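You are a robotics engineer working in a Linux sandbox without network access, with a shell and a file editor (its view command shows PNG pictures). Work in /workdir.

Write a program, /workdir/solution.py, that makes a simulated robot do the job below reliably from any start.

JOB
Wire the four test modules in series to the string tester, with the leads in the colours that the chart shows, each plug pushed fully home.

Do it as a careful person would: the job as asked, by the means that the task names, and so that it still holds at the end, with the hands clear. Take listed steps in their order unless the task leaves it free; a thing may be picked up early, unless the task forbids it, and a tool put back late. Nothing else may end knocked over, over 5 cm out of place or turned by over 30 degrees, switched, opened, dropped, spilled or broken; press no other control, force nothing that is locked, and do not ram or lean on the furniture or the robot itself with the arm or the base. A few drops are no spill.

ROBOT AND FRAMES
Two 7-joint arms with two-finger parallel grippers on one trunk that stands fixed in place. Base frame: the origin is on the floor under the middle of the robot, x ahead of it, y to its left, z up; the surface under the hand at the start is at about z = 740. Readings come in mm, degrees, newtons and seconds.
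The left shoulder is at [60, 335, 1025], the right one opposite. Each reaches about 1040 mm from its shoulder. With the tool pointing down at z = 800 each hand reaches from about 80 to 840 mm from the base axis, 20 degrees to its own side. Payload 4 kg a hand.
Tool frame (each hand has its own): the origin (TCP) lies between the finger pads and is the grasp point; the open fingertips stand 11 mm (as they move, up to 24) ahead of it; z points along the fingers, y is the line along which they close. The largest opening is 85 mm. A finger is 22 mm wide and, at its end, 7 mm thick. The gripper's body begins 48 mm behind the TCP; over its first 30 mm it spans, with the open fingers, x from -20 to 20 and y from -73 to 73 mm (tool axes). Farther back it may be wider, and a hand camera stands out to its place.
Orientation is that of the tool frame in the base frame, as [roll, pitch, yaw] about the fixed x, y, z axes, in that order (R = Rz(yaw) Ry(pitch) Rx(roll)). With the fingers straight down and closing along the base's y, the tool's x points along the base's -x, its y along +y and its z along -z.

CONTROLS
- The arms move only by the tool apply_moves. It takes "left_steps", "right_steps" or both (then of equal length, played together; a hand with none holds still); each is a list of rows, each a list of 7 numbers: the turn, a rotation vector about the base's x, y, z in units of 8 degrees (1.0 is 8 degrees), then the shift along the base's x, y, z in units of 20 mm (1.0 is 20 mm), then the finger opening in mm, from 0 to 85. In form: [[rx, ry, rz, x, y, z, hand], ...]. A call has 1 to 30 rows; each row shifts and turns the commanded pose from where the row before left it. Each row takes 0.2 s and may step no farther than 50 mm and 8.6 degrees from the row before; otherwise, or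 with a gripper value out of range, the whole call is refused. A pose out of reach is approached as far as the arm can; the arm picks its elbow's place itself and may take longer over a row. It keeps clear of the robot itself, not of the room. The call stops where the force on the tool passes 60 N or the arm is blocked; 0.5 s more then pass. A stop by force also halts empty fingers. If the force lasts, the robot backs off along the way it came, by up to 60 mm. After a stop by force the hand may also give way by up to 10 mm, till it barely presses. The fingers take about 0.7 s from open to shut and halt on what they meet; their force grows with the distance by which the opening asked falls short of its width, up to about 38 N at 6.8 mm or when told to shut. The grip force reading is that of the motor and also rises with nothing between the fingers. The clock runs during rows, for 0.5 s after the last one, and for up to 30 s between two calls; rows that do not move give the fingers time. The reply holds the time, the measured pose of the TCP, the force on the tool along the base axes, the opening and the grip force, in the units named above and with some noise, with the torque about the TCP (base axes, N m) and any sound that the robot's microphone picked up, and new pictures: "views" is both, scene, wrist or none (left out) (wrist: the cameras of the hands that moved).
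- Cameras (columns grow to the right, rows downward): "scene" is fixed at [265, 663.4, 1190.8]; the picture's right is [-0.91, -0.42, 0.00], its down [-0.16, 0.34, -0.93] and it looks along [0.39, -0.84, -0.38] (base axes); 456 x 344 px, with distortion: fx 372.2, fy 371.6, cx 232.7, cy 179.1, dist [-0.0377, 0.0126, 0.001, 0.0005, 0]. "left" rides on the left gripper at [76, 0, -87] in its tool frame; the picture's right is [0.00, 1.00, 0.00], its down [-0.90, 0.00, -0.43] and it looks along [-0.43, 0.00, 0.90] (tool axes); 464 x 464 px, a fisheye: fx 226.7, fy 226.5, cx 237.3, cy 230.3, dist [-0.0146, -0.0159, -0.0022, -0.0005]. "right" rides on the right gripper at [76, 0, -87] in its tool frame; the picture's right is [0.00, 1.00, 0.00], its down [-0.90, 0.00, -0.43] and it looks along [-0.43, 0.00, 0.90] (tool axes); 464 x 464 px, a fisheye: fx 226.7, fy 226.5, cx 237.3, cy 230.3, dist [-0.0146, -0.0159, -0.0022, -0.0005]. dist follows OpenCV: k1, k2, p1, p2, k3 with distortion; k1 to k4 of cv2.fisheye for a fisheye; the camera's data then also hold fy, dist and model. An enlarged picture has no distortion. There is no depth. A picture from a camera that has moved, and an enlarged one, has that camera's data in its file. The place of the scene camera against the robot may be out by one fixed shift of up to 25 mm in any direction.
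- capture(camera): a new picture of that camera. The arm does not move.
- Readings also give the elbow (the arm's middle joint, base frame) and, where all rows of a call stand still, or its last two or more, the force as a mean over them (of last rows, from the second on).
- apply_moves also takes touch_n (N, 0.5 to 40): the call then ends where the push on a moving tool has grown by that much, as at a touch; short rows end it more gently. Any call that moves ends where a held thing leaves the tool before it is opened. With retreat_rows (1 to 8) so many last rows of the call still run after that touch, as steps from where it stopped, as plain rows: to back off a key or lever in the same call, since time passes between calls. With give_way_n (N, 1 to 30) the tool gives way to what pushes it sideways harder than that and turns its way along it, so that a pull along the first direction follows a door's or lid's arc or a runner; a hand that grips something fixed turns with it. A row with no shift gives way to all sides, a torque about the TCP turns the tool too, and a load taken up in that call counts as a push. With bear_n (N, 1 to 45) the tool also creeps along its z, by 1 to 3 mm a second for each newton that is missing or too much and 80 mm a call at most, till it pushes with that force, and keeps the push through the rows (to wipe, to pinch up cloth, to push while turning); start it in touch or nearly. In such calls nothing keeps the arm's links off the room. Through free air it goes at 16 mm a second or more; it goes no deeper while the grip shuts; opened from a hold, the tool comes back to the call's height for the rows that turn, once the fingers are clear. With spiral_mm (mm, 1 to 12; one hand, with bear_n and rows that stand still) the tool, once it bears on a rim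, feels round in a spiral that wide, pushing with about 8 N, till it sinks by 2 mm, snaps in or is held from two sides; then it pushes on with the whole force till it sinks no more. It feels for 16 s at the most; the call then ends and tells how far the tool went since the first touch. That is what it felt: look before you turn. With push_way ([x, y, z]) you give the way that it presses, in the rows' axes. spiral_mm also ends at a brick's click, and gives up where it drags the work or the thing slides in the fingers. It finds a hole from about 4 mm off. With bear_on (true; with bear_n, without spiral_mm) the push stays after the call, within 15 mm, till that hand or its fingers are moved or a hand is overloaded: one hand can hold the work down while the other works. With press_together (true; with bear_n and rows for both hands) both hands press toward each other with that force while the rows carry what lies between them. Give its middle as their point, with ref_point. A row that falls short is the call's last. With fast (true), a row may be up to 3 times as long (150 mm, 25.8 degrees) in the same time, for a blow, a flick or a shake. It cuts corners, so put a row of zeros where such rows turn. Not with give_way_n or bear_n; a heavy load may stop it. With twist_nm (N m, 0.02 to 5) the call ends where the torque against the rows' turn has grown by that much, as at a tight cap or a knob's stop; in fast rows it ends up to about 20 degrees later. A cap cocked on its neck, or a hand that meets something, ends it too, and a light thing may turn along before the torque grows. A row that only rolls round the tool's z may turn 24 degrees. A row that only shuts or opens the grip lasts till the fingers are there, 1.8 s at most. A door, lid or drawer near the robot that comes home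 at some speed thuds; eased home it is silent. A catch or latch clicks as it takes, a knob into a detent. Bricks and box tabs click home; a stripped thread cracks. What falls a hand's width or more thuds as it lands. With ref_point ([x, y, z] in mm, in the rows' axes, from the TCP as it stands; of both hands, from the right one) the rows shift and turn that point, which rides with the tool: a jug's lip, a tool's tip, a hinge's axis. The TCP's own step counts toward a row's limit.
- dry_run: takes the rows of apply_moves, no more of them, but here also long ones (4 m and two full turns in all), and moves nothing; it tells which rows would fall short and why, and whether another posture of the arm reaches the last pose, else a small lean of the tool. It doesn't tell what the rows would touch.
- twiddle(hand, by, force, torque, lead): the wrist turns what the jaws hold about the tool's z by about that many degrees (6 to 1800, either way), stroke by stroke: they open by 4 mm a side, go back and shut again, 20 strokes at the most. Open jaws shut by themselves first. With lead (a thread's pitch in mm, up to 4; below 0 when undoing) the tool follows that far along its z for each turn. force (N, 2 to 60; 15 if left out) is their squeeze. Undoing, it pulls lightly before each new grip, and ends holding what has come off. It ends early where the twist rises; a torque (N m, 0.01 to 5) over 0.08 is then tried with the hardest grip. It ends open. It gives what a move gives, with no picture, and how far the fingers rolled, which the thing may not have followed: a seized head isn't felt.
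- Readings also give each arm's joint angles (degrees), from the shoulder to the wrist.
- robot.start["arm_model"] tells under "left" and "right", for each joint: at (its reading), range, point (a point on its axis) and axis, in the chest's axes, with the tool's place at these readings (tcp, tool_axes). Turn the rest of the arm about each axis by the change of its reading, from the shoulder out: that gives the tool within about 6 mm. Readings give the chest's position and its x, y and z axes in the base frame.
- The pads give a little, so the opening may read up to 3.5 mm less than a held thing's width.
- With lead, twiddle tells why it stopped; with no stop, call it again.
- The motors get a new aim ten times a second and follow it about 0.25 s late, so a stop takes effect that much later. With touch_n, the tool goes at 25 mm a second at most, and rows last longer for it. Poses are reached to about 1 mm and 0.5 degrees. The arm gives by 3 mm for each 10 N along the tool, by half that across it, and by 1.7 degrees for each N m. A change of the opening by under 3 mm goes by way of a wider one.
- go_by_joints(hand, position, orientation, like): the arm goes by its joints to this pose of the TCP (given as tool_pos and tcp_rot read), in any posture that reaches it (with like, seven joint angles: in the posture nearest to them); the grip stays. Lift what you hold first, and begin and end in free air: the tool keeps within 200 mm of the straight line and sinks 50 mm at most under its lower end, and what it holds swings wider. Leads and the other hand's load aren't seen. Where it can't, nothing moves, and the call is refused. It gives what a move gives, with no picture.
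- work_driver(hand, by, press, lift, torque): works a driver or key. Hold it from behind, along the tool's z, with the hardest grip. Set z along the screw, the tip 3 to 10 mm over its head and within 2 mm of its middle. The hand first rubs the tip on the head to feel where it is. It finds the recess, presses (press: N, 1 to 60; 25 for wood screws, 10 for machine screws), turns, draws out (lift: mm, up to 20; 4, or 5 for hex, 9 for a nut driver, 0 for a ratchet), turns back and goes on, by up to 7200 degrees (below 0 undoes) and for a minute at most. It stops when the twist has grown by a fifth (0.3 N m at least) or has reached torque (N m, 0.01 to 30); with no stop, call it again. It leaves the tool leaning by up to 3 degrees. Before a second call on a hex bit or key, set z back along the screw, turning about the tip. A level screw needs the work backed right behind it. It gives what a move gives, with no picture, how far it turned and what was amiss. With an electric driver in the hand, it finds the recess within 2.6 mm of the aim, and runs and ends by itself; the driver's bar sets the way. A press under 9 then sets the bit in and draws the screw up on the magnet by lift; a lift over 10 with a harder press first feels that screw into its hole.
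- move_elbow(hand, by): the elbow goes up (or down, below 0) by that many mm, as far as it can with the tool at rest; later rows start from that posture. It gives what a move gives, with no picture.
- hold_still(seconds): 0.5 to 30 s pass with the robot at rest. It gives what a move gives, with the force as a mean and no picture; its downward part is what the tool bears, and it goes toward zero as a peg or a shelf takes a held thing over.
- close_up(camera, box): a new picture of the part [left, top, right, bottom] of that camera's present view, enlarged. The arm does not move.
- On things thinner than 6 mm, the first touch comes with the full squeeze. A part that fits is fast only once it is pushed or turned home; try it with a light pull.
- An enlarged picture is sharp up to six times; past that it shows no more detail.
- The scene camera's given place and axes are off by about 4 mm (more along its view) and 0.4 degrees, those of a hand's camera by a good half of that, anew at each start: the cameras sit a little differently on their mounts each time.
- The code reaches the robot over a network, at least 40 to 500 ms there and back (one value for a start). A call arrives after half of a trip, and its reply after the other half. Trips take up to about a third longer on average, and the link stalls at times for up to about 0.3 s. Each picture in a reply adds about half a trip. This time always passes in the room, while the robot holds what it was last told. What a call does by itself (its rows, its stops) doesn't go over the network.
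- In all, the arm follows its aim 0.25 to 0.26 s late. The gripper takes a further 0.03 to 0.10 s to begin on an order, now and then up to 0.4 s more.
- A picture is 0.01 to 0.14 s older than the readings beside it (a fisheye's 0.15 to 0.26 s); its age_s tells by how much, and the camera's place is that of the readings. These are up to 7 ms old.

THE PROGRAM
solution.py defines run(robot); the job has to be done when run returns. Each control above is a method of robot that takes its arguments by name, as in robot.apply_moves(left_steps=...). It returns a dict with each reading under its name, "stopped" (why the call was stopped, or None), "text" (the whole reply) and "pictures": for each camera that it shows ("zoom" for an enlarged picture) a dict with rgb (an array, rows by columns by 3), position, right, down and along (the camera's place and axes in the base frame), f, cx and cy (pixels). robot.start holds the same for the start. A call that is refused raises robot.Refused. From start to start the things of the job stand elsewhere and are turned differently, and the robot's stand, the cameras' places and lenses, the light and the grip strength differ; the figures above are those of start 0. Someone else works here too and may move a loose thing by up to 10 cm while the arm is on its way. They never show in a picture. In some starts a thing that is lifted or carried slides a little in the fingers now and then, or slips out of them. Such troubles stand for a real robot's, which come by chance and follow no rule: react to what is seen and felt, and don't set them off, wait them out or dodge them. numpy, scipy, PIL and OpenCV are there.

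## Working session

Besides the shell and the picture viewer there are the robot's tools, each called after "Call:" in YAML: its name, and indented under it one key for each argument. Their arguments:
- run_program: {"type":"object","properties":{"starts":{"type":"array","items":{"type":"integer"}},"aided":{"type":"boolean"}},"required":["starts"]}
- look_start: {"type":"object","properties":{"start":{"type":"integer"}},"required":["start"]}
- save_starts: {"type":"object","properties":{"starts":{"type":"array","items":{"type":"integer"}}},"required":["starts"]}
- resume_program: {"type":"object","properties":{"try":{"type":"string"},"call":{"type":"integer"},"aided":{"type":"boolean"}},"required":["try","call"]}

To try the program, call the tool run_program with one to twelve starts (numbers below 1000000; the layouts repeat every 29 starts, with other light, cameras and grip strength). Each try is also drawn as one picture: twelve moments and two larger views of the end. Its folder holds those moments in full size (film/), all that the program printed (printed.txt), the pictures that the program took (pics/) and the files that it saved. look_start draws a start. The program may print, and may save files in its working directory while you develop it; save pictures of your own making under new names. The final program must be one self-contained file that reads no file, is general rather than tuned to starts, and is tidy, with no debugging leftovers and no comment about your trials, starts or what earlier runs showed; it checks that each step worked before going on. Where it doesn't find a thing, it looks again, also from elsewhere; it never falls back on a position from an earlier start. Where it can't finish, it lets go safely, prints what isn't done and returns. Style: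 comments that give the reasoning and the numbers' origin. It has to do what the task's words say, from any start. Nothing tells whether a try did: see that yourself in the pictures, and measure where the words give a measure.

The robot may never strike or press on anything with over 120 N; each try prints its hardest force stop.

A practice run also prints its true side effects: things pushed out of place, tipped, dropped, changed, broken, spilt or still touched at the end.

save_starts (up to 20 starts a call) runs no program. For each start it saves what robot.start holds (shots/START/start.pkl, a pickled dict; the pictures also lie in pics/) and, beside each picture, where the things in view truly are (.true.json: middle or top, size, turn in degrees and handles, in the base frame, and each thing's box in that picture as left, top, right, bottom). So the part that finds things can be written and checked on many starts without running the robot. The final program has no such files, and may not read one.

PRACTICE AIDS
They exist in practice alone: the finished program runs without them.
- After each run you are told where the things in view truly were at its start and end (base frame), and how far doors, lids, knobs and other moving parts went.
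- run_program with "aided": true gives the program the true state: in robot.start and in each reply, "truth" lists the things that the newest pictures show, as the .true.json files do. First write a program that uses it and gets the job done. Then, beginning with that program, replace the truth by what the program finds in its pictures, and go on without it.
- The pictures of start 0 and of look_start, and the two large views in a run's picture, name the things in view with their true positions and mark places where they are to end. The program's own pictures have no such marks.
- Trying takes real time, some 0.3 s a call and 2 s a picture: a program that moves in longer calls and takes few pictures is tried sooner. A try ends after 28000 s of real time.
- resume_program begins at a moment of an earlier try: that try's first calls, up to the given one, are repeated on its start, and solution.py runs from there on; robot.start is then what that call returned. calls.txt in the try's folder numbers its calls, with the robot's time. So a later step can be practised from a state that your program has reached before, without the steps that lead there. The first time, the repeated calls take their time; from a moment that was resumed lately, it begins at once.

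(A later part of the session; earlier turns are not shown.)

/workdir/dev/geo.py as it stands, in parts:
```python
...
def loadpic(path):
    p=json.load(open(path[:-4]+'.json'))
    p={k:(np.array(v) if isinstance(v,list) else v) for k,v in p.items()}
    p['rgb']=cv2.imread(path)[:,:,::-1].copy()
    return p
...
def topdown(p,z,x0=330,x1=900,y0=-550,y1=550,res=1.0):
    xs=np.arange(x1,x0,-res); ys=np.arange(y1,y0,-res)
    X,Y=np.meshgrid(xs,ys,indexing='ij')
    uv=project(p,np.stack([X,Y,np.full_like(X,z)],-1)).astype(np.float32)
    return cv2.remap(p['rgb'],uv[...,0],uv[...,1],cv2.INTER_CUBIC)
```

View /workdir/view/top_0.png

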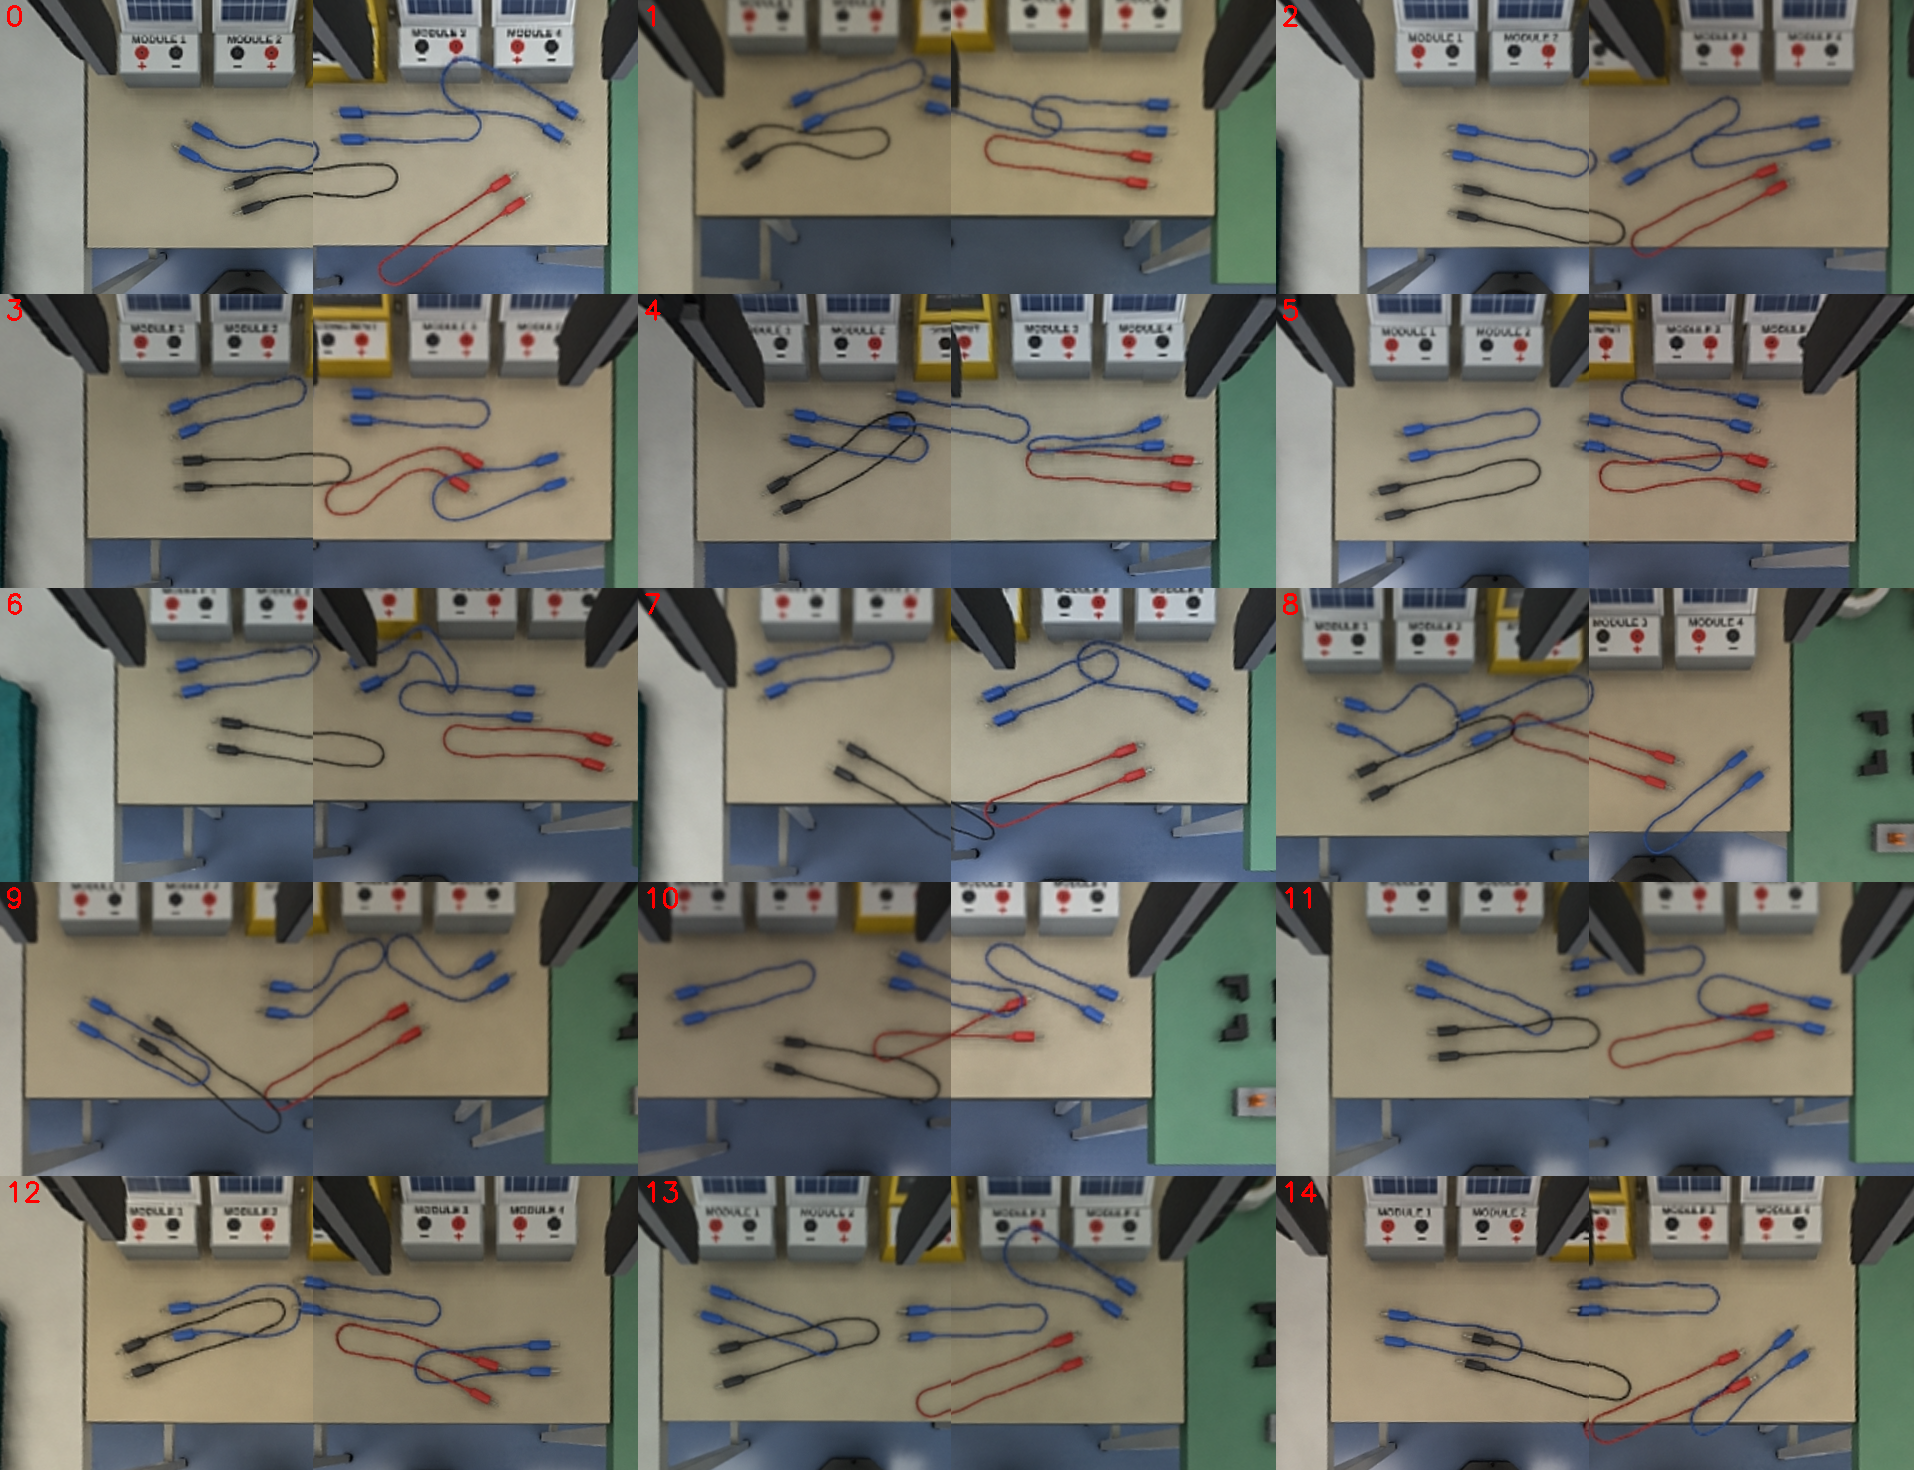

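View /workdir/view/top_15.png

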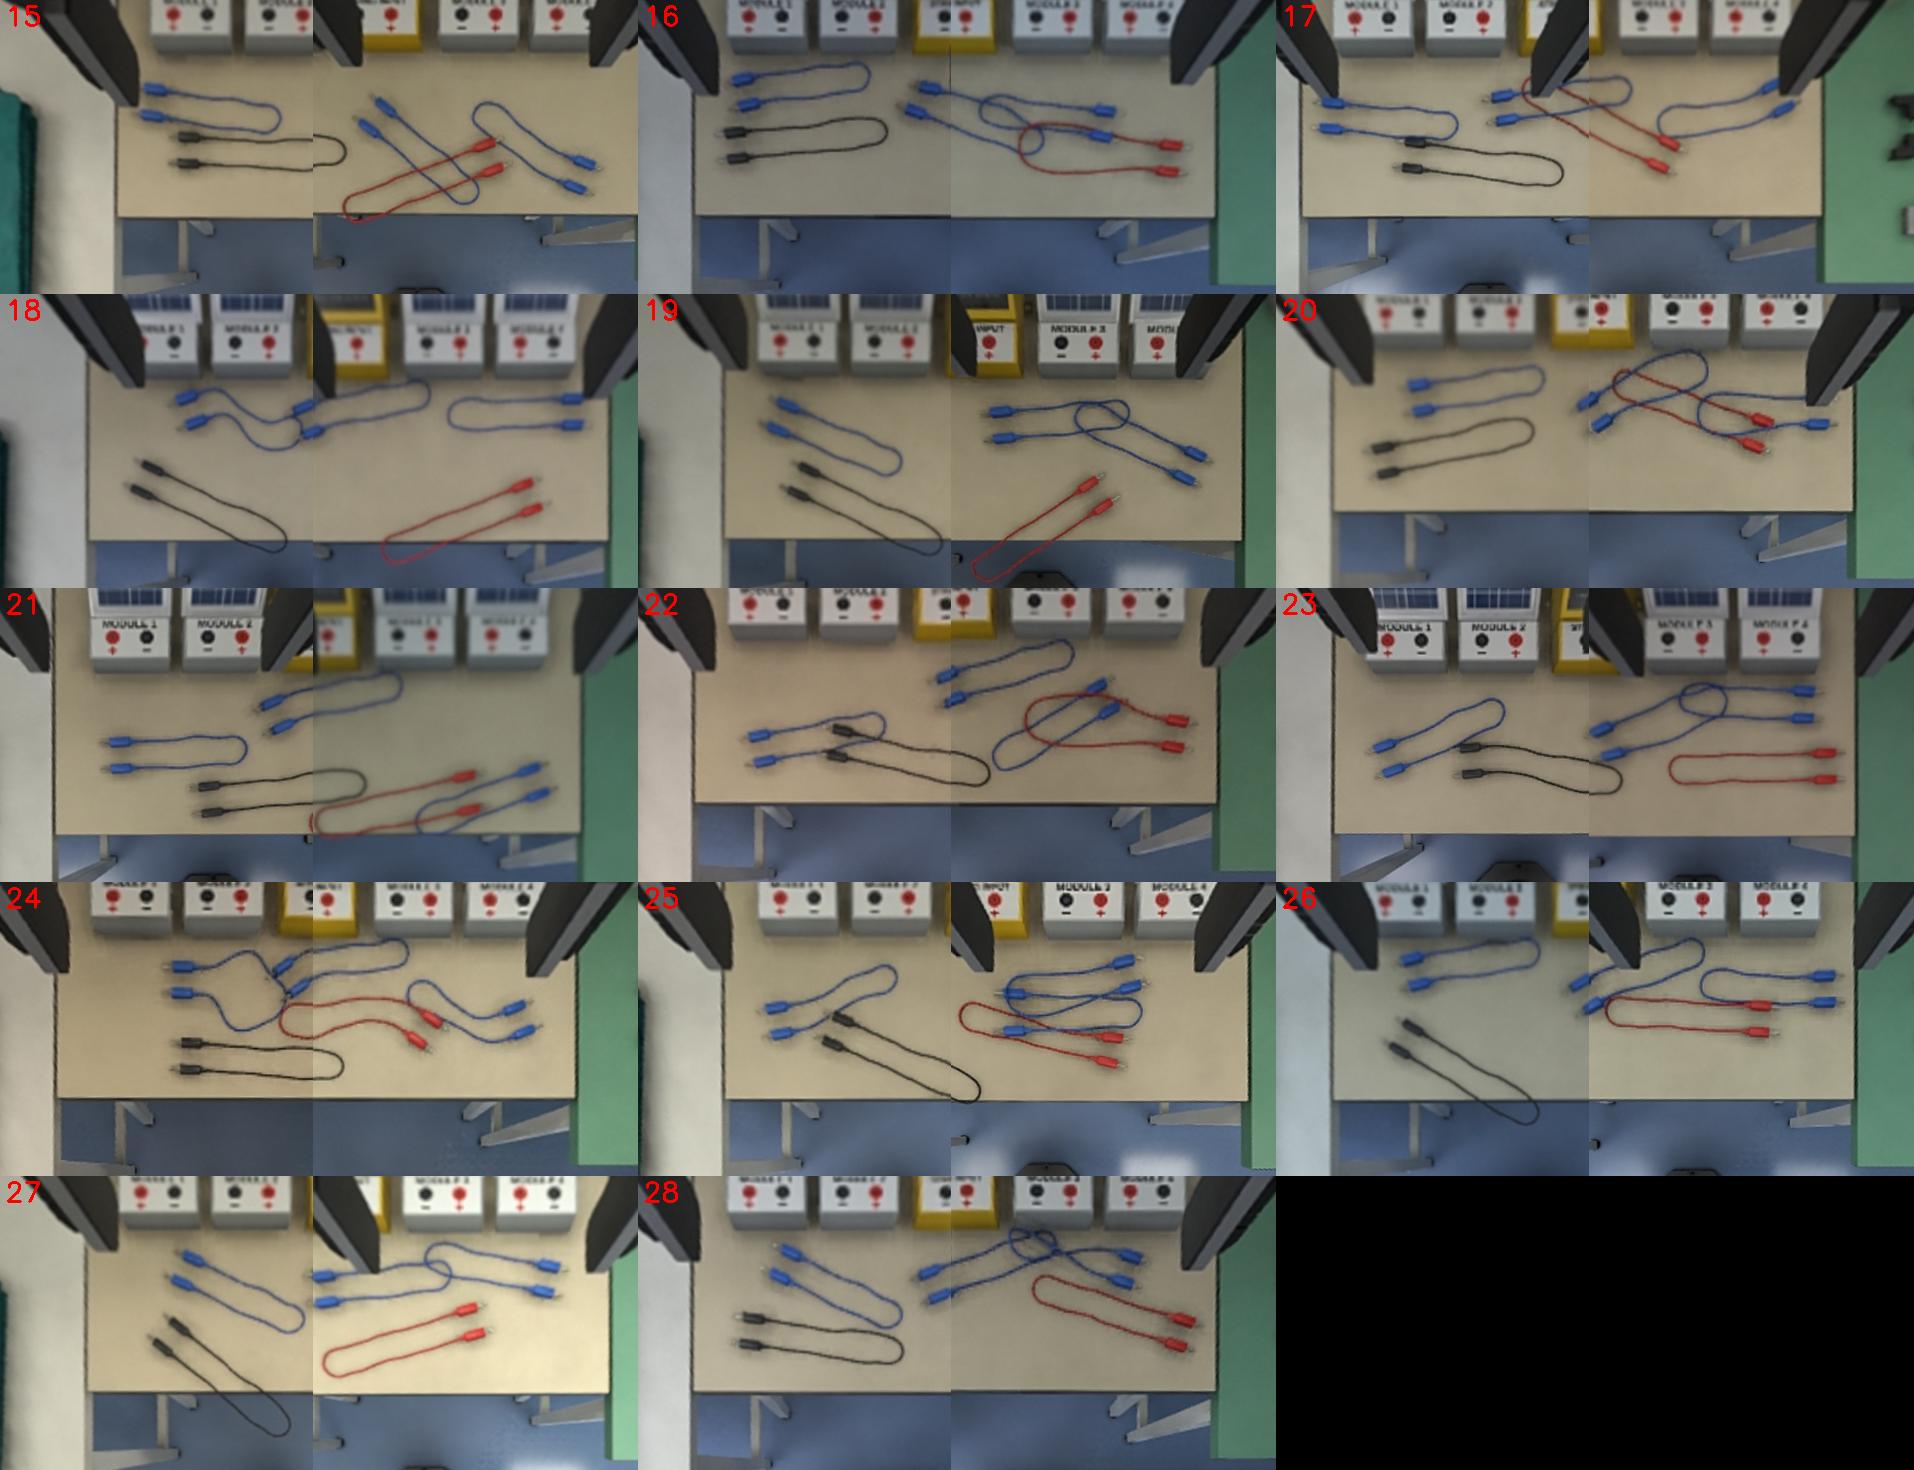

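```bash
cd /workdir; cat > dev/base.py <<'E'
import numpy as np, cv2, time, pickle
from scipy.spatial.transform import Rotation as Rot
def unit(v):
    v=np.asarray(v,float); return v/np.linalg.norm(v)
DOWN=np.array([[-1.,0,0],[0,1,0],[0,0,-1]])
class Bot:
    def __init__(s,robot):
        s.r=robot; s.last=robot.start; s.grip={h:min(85.,float(robot.start[h+'_opening'])) for h in('left','right')}
    def pose(s,h):
        return np.array(s.last[h+'_tool_pos'],float),Rot.from_euler('xyz',s.last[h+'_tcp_rot'],degrees=True).as_matrix()
    def rows(s,h,p,R=None,grip=None,step=40,turn=8,n=None):
        p0,R0=s.pose(h)
        if R is None:R=R0
        if grip is not None: s.grip[h]=grip
        rv=np.degrees(Rot.from_matrix(R@R0.T).as_rotvec()); d=np.asarray(p,float)-p0
        n=n or int(max(1,np.ceil(np.linalg.norm(d)/step),np.ceil(np.linalg.norm(rv)/turn)))
        return [list(map(float,rv/n/8))+list(map(float,d/n/20))+[float(s.grip[h])]]*n
    def move(s,h,p,R=None,grip=None,step=40,turn=8,still=0,**kw):
        rows=s.rows(h,p,R,grip,step,turn)+[[0]*6+[s.grip[h]]]*still
        while rows:
            s.last=s.r.apply_moves(**{h+'_steps':rows[:30]},**kw); rows=rows[30:]
            if s.last['stopped']: print('stopped',s.last['stopped']); break
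        return s.last
E
cat > dev/e1.py <<'E'
def run(robot):
    b=Bot(robot)
    r=b.move('left',[600,200,900],DOWN,views='wrist'); print(r['text'])
    robot.close_up(camera='left',box=[150,150,330,330])
    r=b.move('left',[560,190,800],DOWN,views='wrist'); print(r['text'])
    z=robot.close_up(camera='left',box=[170,170,320,320]); print(z['text'],{k:v for k,v in z['pictures']['zoom'].items() if k!='rgb'},z['pictures']['zoom']['rgb'].shape)
    r=b.move('left',[560,190,860],DOWN)
    r=b.move('left',[700,240,860],DOWN,views='both'); print(r['text'])
    z=robot.close_up(camera='left',box=[160,160,320,320])
    r=b.move('left',[640,240,900],DOWN)
    R=Rot.from_euler('y',-45,degrees=True).as_matrix()@DOWN
    r=b.move('left',[660,240,830],R,views='both'); print(r['text'])
    z=robot.close_up(camera='left',box=[160,140,320,300])
    robot.close_up(camera='scene',box=[0,100,250,344])
    r=b.move('left',[600,240,900],DOWN)
    r=b.move('left',[480,280,780],DOWN,grip=0)
    r=b.move('left',[480,280,740],DOWN,touch_n=3); print(r['text'])
    r=b.move('left',[480,280,900],DOWN)
    r=robot.dry_run(left_steps=b.rows('left',[900,280,900])); print(r)
E
cat dev/base.py dev/e1.py > solution.py
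```

```text
(no output)
```

Call:
run_program:
  starts: [0]
  aided: true

```text
start 0: the program ran to its end; ended at 20 s after 16 calls; force stops 0; side effects: none; picture: runs/003_start0/film.png
truly, at the start (base frame, mm): black tester lead middle [512.0, -32.0, 743.0]; black banana plug middle [472.0, 101.0, 747.0], turned 63.0 degrees; black banana plug middle [512.0, 114.0, 747.0], turned 63.0 degrees; red tester lead middle [412.0, -195.0, 739.0]; red banana plug middle [472.0, -326.0, 747.0], turned -155.0 degrees; red banana plug middle [507.0, -303.0, 747.0], turned -155.0 degrees; blue link lead middle [556.0, 76.0, 743.0]; blue banana plug middle [560.0, 200.0, 747.0], turned 118.0 degrees; blue banana plug middle [596.0, 180.0, 747.0], turned 15.0 degrees; blue link lead middle [598.0, -185.0, 743.0]; blue banana plug middle [575.0, -65.0, 747.0], turned 142.0 degrees; blue banana plug middle [617.0, -64.0, 747.0], turned 135.0 degrees; blue link lead middle [643.0, -289.0, 757.0]; blue banana plug middle [584.0, -387.0, 747.0], turned 128.0 degrees; blue banana plug middle [620.0, -409.0, 747.0], turned 129.0 degrees
truly, at the end (base frame, mm): black tester lead middle [512.0, -32.0, 743.0]; black banana plug middle [472.0, 101.0, 747.0], turned 63.0 degrees; black banana plug middle [512.0, 114.0, 747.0], turned 63.0 degrees; red tester lead middle [412.0, -195.0, 739.0]; red banana plug middle [472.0, -326.0, 747.0], turned -155.0 degrees; red banana plug middle [507.0, -303.0, 747.0], turned -155.0 degrees; blue link lead middle [556.0, 76.0, 743.0]; blue banana plug middle [560.0, 200.0, 747.0], turned 118.0 degrees; blue banana plug middle [596.0, 180.0, 747.0], turned 15.0 degrees; blue link lead middle [598.0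, -185.0, 743.0]; blue banana plug middle [575.0, -65.0, 747.0], turned 142.0 degrees; blue banana plug middle [617.0, -64.0, 747.0], turned 135.0 degrees; blue link lead middle [643.0, -289.0, 757.0]; blue banana plug middle [584.0, -387.0, 747.0], turned 128.0 degrees; blue banana plug middle [620.0, -409.0, 747.0], turned 129.0 degrees; folded teal t-shirt middle [441.0, 628.0, 769.0], turned -89.0 degrees
orners': [[481.0, 74.0, 747.0], [503.0, -130.0, 742.0], [530.0, -130.0, 742.0], [521.0, 87.0, 747.0]], 'top_z': 747.0}, {'name': 'black banana plug', 'centre': [472.0, 101.0, 747.0], 'size': [14.0, 14.0, 61.0], 'yaw': 63.0, 'tilt': 90, 'foot_top_z': [740.0, 754.0]}, {'name': 'black banana plug', 'centre': [512.0, 114.0, 747.0], 'size': [14.0, 14.0, 61.0], 'yaw': 63.0, 'tilt': 90, 'foot_top_z': [740.0, 754.0]}, {'name': 'red tester lead', 'centre': [412.0, -195.0, 739.0], 'corners': [[344.0, -122.0, 724.0], [456.0, -302.0, 747.0], [492.0, -279.0, 747.0], [368.0, -102.0, 728.0]], 'top_z': 747.0}, {'name': 'red banana plug', 'centre': [472.0, -326.0, 747.0], 'size': [14.0, 14.0, 61.0], 'yaw': -155.0, 'tilt': 90, 'foot_top_z': [740.0, 754.0]}, {'name': 'red banana plug', 'centre': [507.0, -303.0, 747.0], 'size': [14.0, 14.0, 61.0], 'yaw': -155.0, 'tilt': 90, 'foot_top_z': [740.0, 754.0]}, {'name': 'blue link lead', 'centre': [556.0, 76.0, 743.0], 'corners': [[546.0, 175.0, 747.0], [544.0, -3.0, 742.0], [571.0, -4.0, 742.0], [583.0, 155.0, 747.0]], 'top_z': 747.0}, {'name': 'blue banana plug', 'centre': [560.0, 200.0, 747.0], 'size': [14.0, 14.0, 61.0], 'yaw': 118.0, 'tilt': 90, 'foot_top_z': [740.0, 754.0]}, {'name': 'blue banana plug', 'centre': [596.0, 180.0, 747.0], 'size': [14.0, 14.0, 61.0], 'yaw': 15.0, 'tilt': 90, 'foot_top_z': [740.0, 754.0]}, {'name': 'blue link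 lead', 'centre': [598.0, -185.0, 743.0], 'corners': [[575.0, -93.0, 747.0], [583.0, -261.0, 742.0], [613.0, -265.0, 742.0], [617.0, -92.0, 747.0]], 'top_z': 747.0}, {'name': 'blue banana plug', 'centre': [575.0, -65.0, 747.0], 'size': [14.0, 14.0, 61.0], 'yaw': 142.0, 'tilt': 90, 'foot_top_z': [740.0, 754.0]}, {'name': 'blue banana plug', 'centre': [617.0, -64.0, 747.0], 'size': [14.0, 14.0, 61.0], 'yaw': 135.0, 'tilt': 90, 'foot_top_z': [740.0, 754.0]}, {'name': 'blue link lead', 'centre': [643.0, -289.0, 757.0], 'corners': [[599.0, -363.0, 747.0], [635.0, -385.0, 747.0], [669.0, -226.0, 779.0], [641.0, -215.0, 759.0]], 'top_z': 782.0}, {'name': 'blue banana plug', 'centre': [584.0, -387.0, 747.0], 'size': [14.0, 14.0, 61.0], 'yaw': 128.0, 'tilt': 90, 'foot_top_z': [740.0, 754.0]}, {'name': 'blue banana plug', 'centre': [620.0, -409.0, 747.0], 'size': [14.0, 14.0, 61.0], 'yaw': 129.0, 'tilt': 90, 'foot_top_z': [740.0, 754.0]}, {'name': 'folded teal t-shirt', 'centre': [441.0, 628.0, 769.0], 'size': [286.0, 372.0, 20.0], 'yaw': -89.0, 'tilt': 0, 'foot_top_z': [756.0, 781.0]}], 'pictures': {}}
```

```bash
cd /workdir; ls -R runs/003_start0; cut -c1-400 runs/003_start0/printed.txt | head -120; cat runs/003_start0/calls.txt | cut -c1-200
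```

```text
runs/003_start0:
calls.txt
film
film.png
pics
printed.txt
solution.py

runs/003_start0/film:
00_0s.png
01_0s.png
02_6s.png
03_6s.png
04_6s.png
05_11s.png
06_11s.png
07_16s.png
08_16s.png
09_16s.png
10_20s.png
11_20s.png

runs/003_start0/pics:
000_left.json
000_left.png
000_right.json
000_right.png
000_scene.json
000_scene.png
001_left.json
001_left.png
002_zoom.json
002_zoom.png
003_left.json
003_left.png
004_zoom.json
004_zoom.png
006_left.json
006_left.png
006_scene.json
006_scene.png
007_zoom.json
007_zoom.png
009_left.json
009_left.png
009_scene.json
009_scene.png
010_zoom.json
010_zoom.png
011_zoom.json
011_zoom.png
clock: 1.4
left_tool_pos: [599.5, 199.6, 899.9]
left_tcp_rot: [-180.0, -0.1, -179.9]
left_force: [0.8, -0.2, -0.1]
left_ft_torque: [0.0, 0.01, 0.02]
left_opening: 85.0
left_grasp_force: 0.1
left_joint angles: [-2.5, 44.2, -30.6, 74.5, 22.6, 67.3, 150.3]
left_elbow: [350.1, 348.0, 1327.2]
right_tool_pos: [462.5, -285.5, 1066.1]
right_tcp_rot: [180.0, 0.1, 180.0]
right_force: [0.1, -0.5, -0.1]
right_ft_torque: [0.02, -0.01, -0.03]
right_opening: 85.1
right_grasp_force: 0.1
right_joint angles: [-41.5, 32.9, -80.8, 86.1, 32.5, 88.3, 141.4]
right_elbow: [221.1, -486.3, 1381.8]
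left joints allow a turn about the tool's z of: [40.0, -360.0]
chest position: [0.0, 0.1, 1024.7]
chest axes: [[1.0, 0.0, 0.0], [0.0, 1.0, 0.0], [0.0, 0.0, 1.0]]
clock: 3.1
left_tool_pos: [558.8, 189.0, 798.2]
left_tcp_rot: [-180.0, 0.0, 180.0]
left_force: [-0.2, 0.7, -0.2]
left_ft_torque: [0.02, 0.02, -0.02]
left_opening: 85.0
left_grasp_force: 0.3
left_joint angles: [-0.6, 47.9, -27.8, 89.3, 27.0, 49.7, 142.8]
left_elbow: [369.7, 339.4, 1306.9]
right_tool_pos: [462.6, -285.4, 1066.0]
right_tcp_rot: [180.0, 0.0, 180.0]
right_force: [0.2, -0.8, -0.4]
right_ft_torque: [-0.03, -0.03, 0.04]
right_opening: 85.1
right_grasp_force: 0.0
right_joint angles: [-41.5, 33.0, -80.8, 86.1, 32.5, 88.3, 141.4]
right_elbow: [221.1, -486.3, 1381.8]
left joints allow a turn about the tool's z of: [60.0, -360.0]
chest position: [0.0, 0.1, 1024.7]
chest axes: [[1.0, 0.0, 0.0], [0.0, 1.0, 0.0], [0.0, 0.0, 1.0]]
2.79 times; it has an f, cx and cy of its own {'position': array([482.7, 189.7, 885.7]), 'right': array([-5.0e-04,  1.0e+00,  1.9e-03]), 'down': array([ 9.031e-01, -4.000e-04,  4.293e-01]), 'along': array([ 0.4293,  0.002 , -0.9031]), 'f': 632.8, 'cx': 206.0, 'cy': 182.7, 'age_s': 0.186} (464, 464, 3)
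clock: 6.2
left_tool_pos: [701.9, 239.4, 856.7]
left_tcp_rot: [-180.0, -0.1, 180.0]
left_force: [0.6, -0.2, -0.8]
left_ft_torque: [-0.02, 0.03, 0.02]
left_opening: 85.0
left_grasp_force: 0.1
left_joint angles: [-2.6, 59.2, -29.4, 50.6, 25.8, 75.4, 159.4]
left_elbow: [416.5, 352.6, 1242.7]
right_tool_pos: [462.6, -285.4, 1066.1]
right_tcp_rot: [180.0, 0.1, 180.0]
right_force: [-0.5, -0.1, -0.7]
right_ft_torque: [-0.01, 0.0, -0.02]
right_opening: 85.1
right_grasp_force: 0.0
right_joint angles: [-41.5, 32.9, -80.8, 86.1, 32.5, 88.3, 141.4]
right_elbow: [221.1, -486.3, 1381.8]
left joints allow a turn about the tool's z of: [20.0, -360.0]
chest position: [0.0, 0.1, 1024.7]
chest axes: [[1.0, 0.0, 0.0], [0.0, 1.0, 0.0], [0.0, 0.0, 1.0]]
clock: 10.6
left_tool_pos: [659.4, 241.9, 829.2]
left_tcp_rot: [179.8, 44.8, 179.8]
left_force: [0.1, 1.2, 0.4]
left_ft_torque: [-0.03, 0.03, -0.07]
left_opening: 85.0
left_grasp_force: 0.0
left_joint angles: [42.9, 48.5, 44.2, 118.6, 34.3, -28.0, 119.6]
left_elbow: [300.0, 119.8, 1300.4]
right_tool_pos: [462.7, -285.3, 1066.0]
right_tcp_rot: [180.0, 0.0, 180.0]
right_force: [-0.5, 0.5, 0.3]
right_ft_torque: [-0.02, 0.01, 0.01]
right_opening: 85.1
right_grasp_force: 0.1
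right_joint angles: [-41.5, 33.0, -80.8, 86.0, 32.5, 88.3, 141.4]
right_elbow: [221.1, -486.3, 1381.8]
left joints allow a turn about the tool's z of: [150.0, -360.0]
chest position: [0.1, 0.2, 1024.7]
chest axes: [[1.0, 0.0, -0.0001], [0.0, 1.0, -0.0001], [0.0001, 0.0001, 1.0]]
stopped stopped in row 1 (left hand): the force on the tool changed by as much as was asked; the commanded pose now lies on the row's line, as far along as the tool got
clock: 18.2
left_tool_pos: [478.7, 280.0, 763.9]
left_tcp_rot: [-179.9, -0.1, 179.9]
left_force: [0.1, -0.5, 2.1]
left_ft_torque: [-0.01, 0.02, -0.03]
left_opening: 0.0
left_grasp_force: 30.4
left_joint angles: [-16.1, 45.6, -33.9, 110.2, 41.3, 37.1, 136.0]
left_elbow: [344.8, 418.9, 1323.0]
right_tool_pos: [462.6, -285.4, 1066.1]
right_tcp_rot: [180.0, 0.0, 180.0]
right_force: [-0.8, -0.4, 0.5]
right_ft_torque: [0.02, -0.04, 0.05]
right_opening: 85.1
right_grasp_force: 0.0
right_joint angles: [-41.5, 32.9, -80.8, 86.1, 32.5, 88.3, 141.4]
right_elbow: [221.1, -486.3, 1381.8]
left joints allow a turn about the tool's z of: [60.0, -360.0]
chest position: [0.0, 0.1, 1024.7]
chest axes: [[1.0, 0.0, 0.0], [0.0, 1.0, 0.0], [0.0, 0.0, 1.0]]
stopped in row 1 (left hand): the force on the tool changed by as much as was asked; the commanded pose now lies on the row's line, as far along as the tool got
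{'stopped': None, 'text': 'left hand would fall short: row 8, 9, 10, 11 (row 8: joint 4, 7 at its end (1 is at the shoulder); short by 17.0 mm and 0.0 degrees; no clear posture reaches the last pose from here)', 'left hand would fall short': 'row 8, 9, 10, 11 (row 8: joint 4, 7 at its end (1 is at the shoulder); short by 17.0 mm and 0.0 degrees; no clear posture reaches the last pose from here)', 
1 1.4 s apply_moves
2 1.7 s close_up
3 3.1 s apply_moves
4 3.4 s close_up
5 4.5 s apply_moves
6 6.2 s apply_moves
7 6.5 s close_up
8 7.9 s apply_moves
9 10.6 s apply_moves
10 11.0 s close_up
11 11.3 s close_up
12 14.8 s apply_moves
13 16.5 s apply_moves
14 18.2 s apply_moves
15 19.8 s apply_moves
16 20.0 s dry_run
```

```bash
cd /workdir; cat > dev/m.py <<'E'
import sys,cv2,numpy as np,os
# m.py out cols scale files...
out,cols,sc=sys.argv[1],int(sys.argv[2]),float(sys.argv[3])
ims=[]
for f in sys.argv[4:]:
    im=cv2.imread(f); im=cv2.resize(im,None,fx=sc,fy=sc,interpolation=cv2.INTER_CUBIC if sc>1 else cv2.INTER_AREA)
    cv2.putText(im,os.path.basename(f)[:-4],(3,14),0,0.5,(0,255,255),1); ims.append(im)
H=max(i.shape[0] for i in ims);W=max(i.shape[1] for i in ims)
rows=(len(ims)+cols-1)//cols
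M=np.zeros((rows*H,cols*W,3),np.uint8)
for k,i in enumerate(ims): M[k//cols*H:k//cols*H+i.shape[0],k%cols*W:k%cols*W+i.shape[1]]=i
cv2.imwrite(out,M)
E
cd runs/003_start0/pics; python3 ../../../dev/m.py /workdir/view/a.png 4 1 001_left.png 002_zoom.png 003_left.png 004_zoom.png 006_left.png 007_zoom.png 009_left.png 010_zoom.png 006_scene.png 009_scene.png 011_zoom.png; cat 004_zoom.json 003_left.json
```

```text
{"position": [482.7, 189.7, 885.7], "right": [-0.0005, 1.0, 0.0019], "down": [0.9031, -0.0004, 0.4293], "along": [0.4293, 0.002, -0.9031], "f": 632.8, "cx": 206.0, "cy": 182.7, "age_s": 0.186}{"position": [482.5, 189.6, 885.4], "right": [-0.0003, 1.0, 0.0027], "down": [0.9031, -0.0009, 0.4294], "along": [0.4294, 0.0026, -0.9031], "f": 226.7, "cx": 237.3, "cy": 230.3, "fy": 226.5, "dist": [-0.0146, -0.0159, -0.0022, -0.0005], "model": "fisheye", "age_s": 0.173}
```

View /workdir/view/a.png

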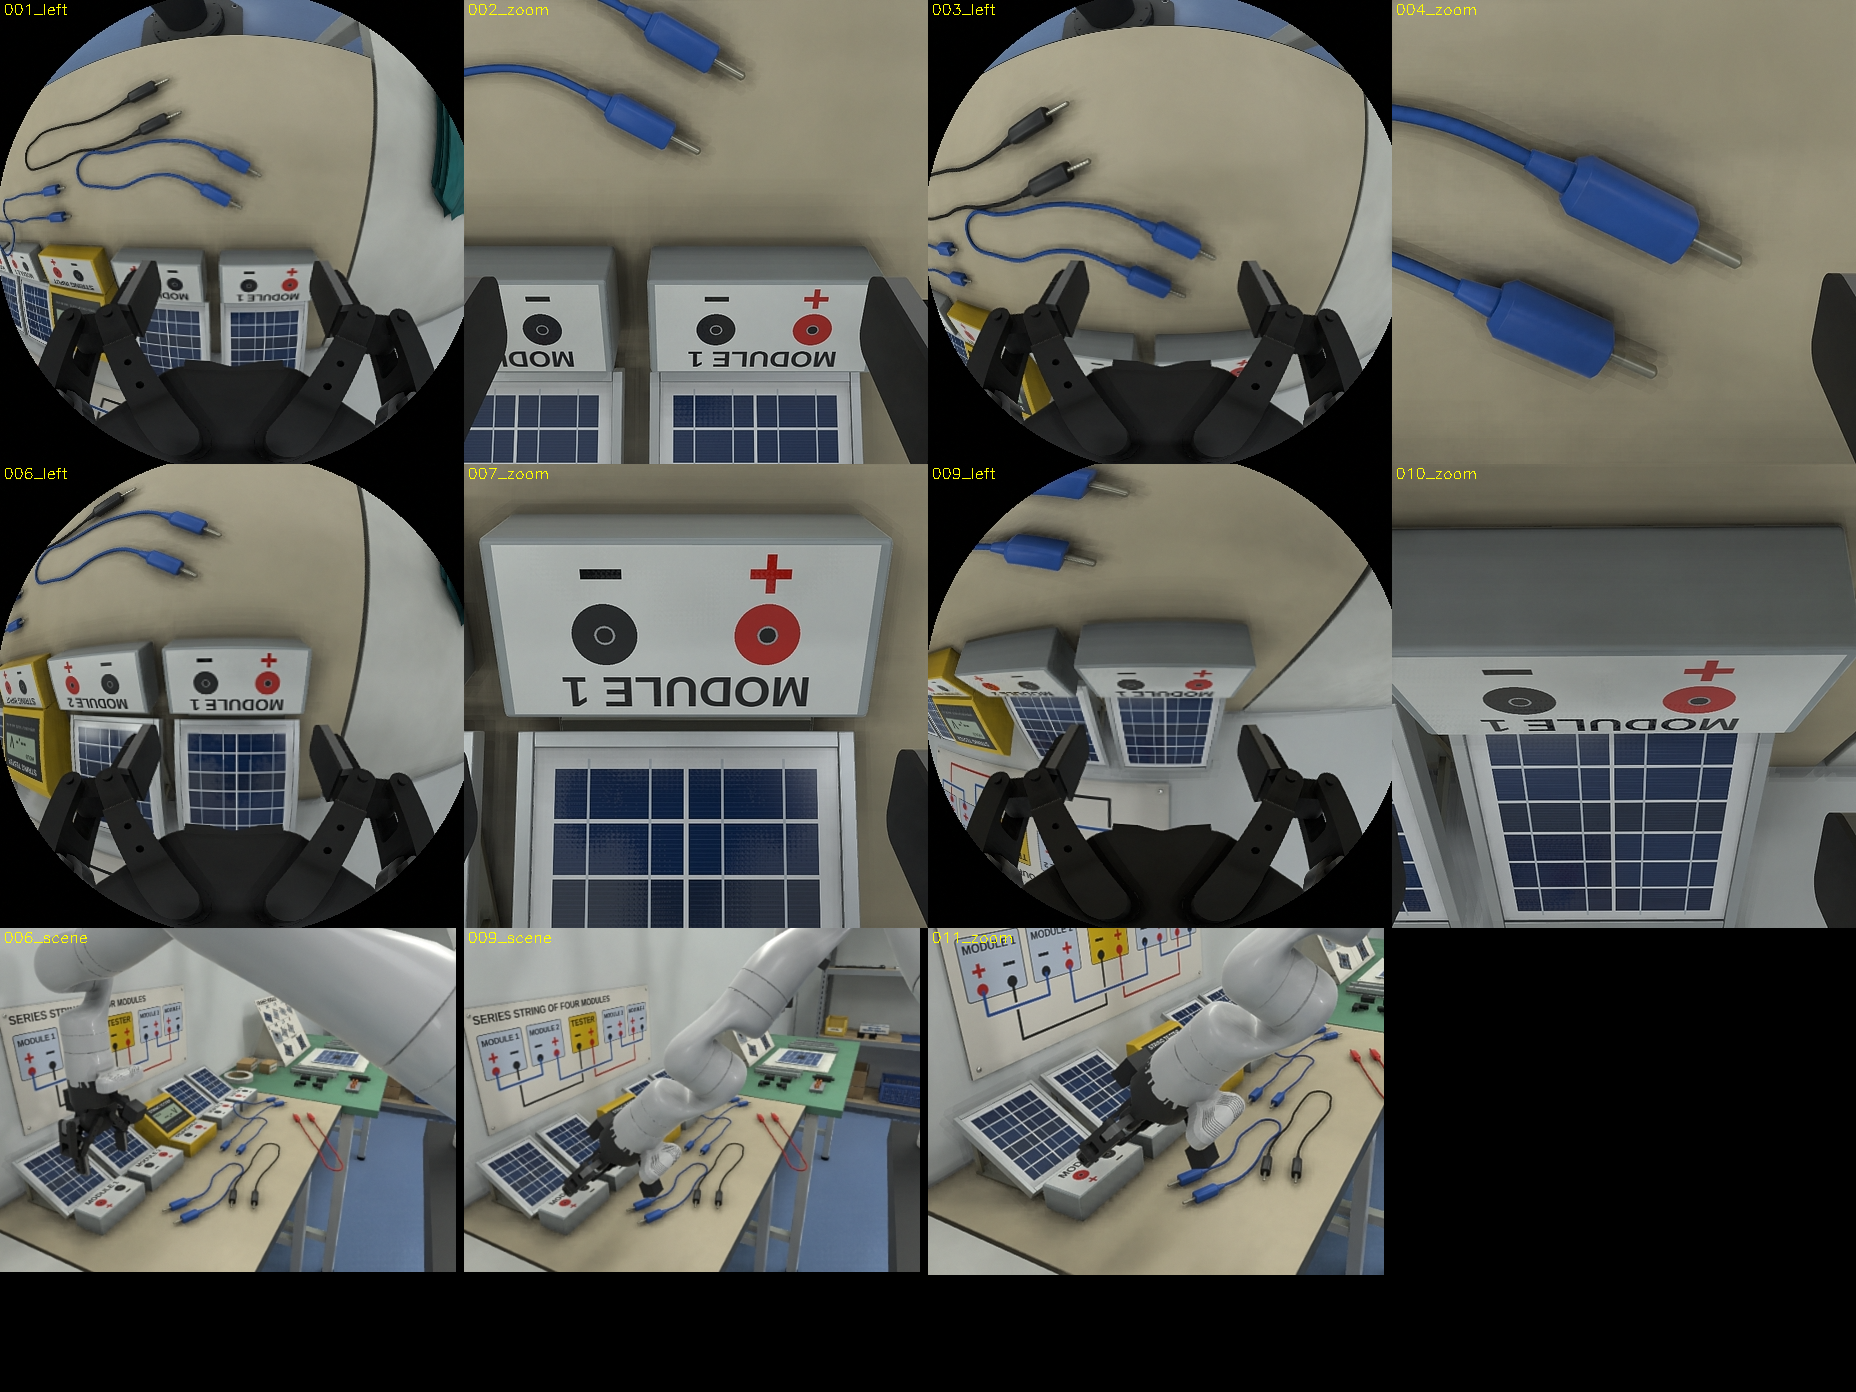

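```bash
cd /workdir; python3 - <<'E'
import sys; sys.path.insert(0,'dev')
from geo import *
P='runs/003_start0/pics/'
p=loadpic(P+'004_zoom.png')
a=topdown(p,747,x0=530,x1=630,y0=140,y1=240,res=0.1)
q=loadpic(P+'007_zoom.png'); q2=loadpic(P+'002_zoom.png'); q3=loadpic(P+'010_zoom.png')
def ray(p,u,v):
    d=p['right']*(u-p['cx'])/p['f']+p['down']*(v-p['cy'])/p['f']+p['along']; return p['position'],d/np.linalg.norm(d)
def tri(rs):
    A=sum(np.eye(3)-np.outer(d,d) for o,d in rs); b=sum((np.eye(3)-np.outer(d,d))@o for o,d in rs)
    return np.linalg.solve(A,b)
print(tri([ray(q,303.5,171),ray(q2,348,330),ray(q3,307,236)]),tri([ray(q,140.5,171),ray(q2,251.5,330),ray(q3,128,237)]))
b=topdown(q,778,x0=660,x1=760,y0=200,y1=300,res=0.1)
im=np.hstack([a,b])[:,:,::-1].copy()
for k in range(0,2000,100): im[:,k]=im[:,k]*0.7
for k in range(0,1000,100): im[k]=im[k]*0.7
cv2.imwrite('view/a.png',im)
E
```

```text
[695.95810844 265.39255093 774.38368622] [695.98951434 215.00590621 774.26220274]
```

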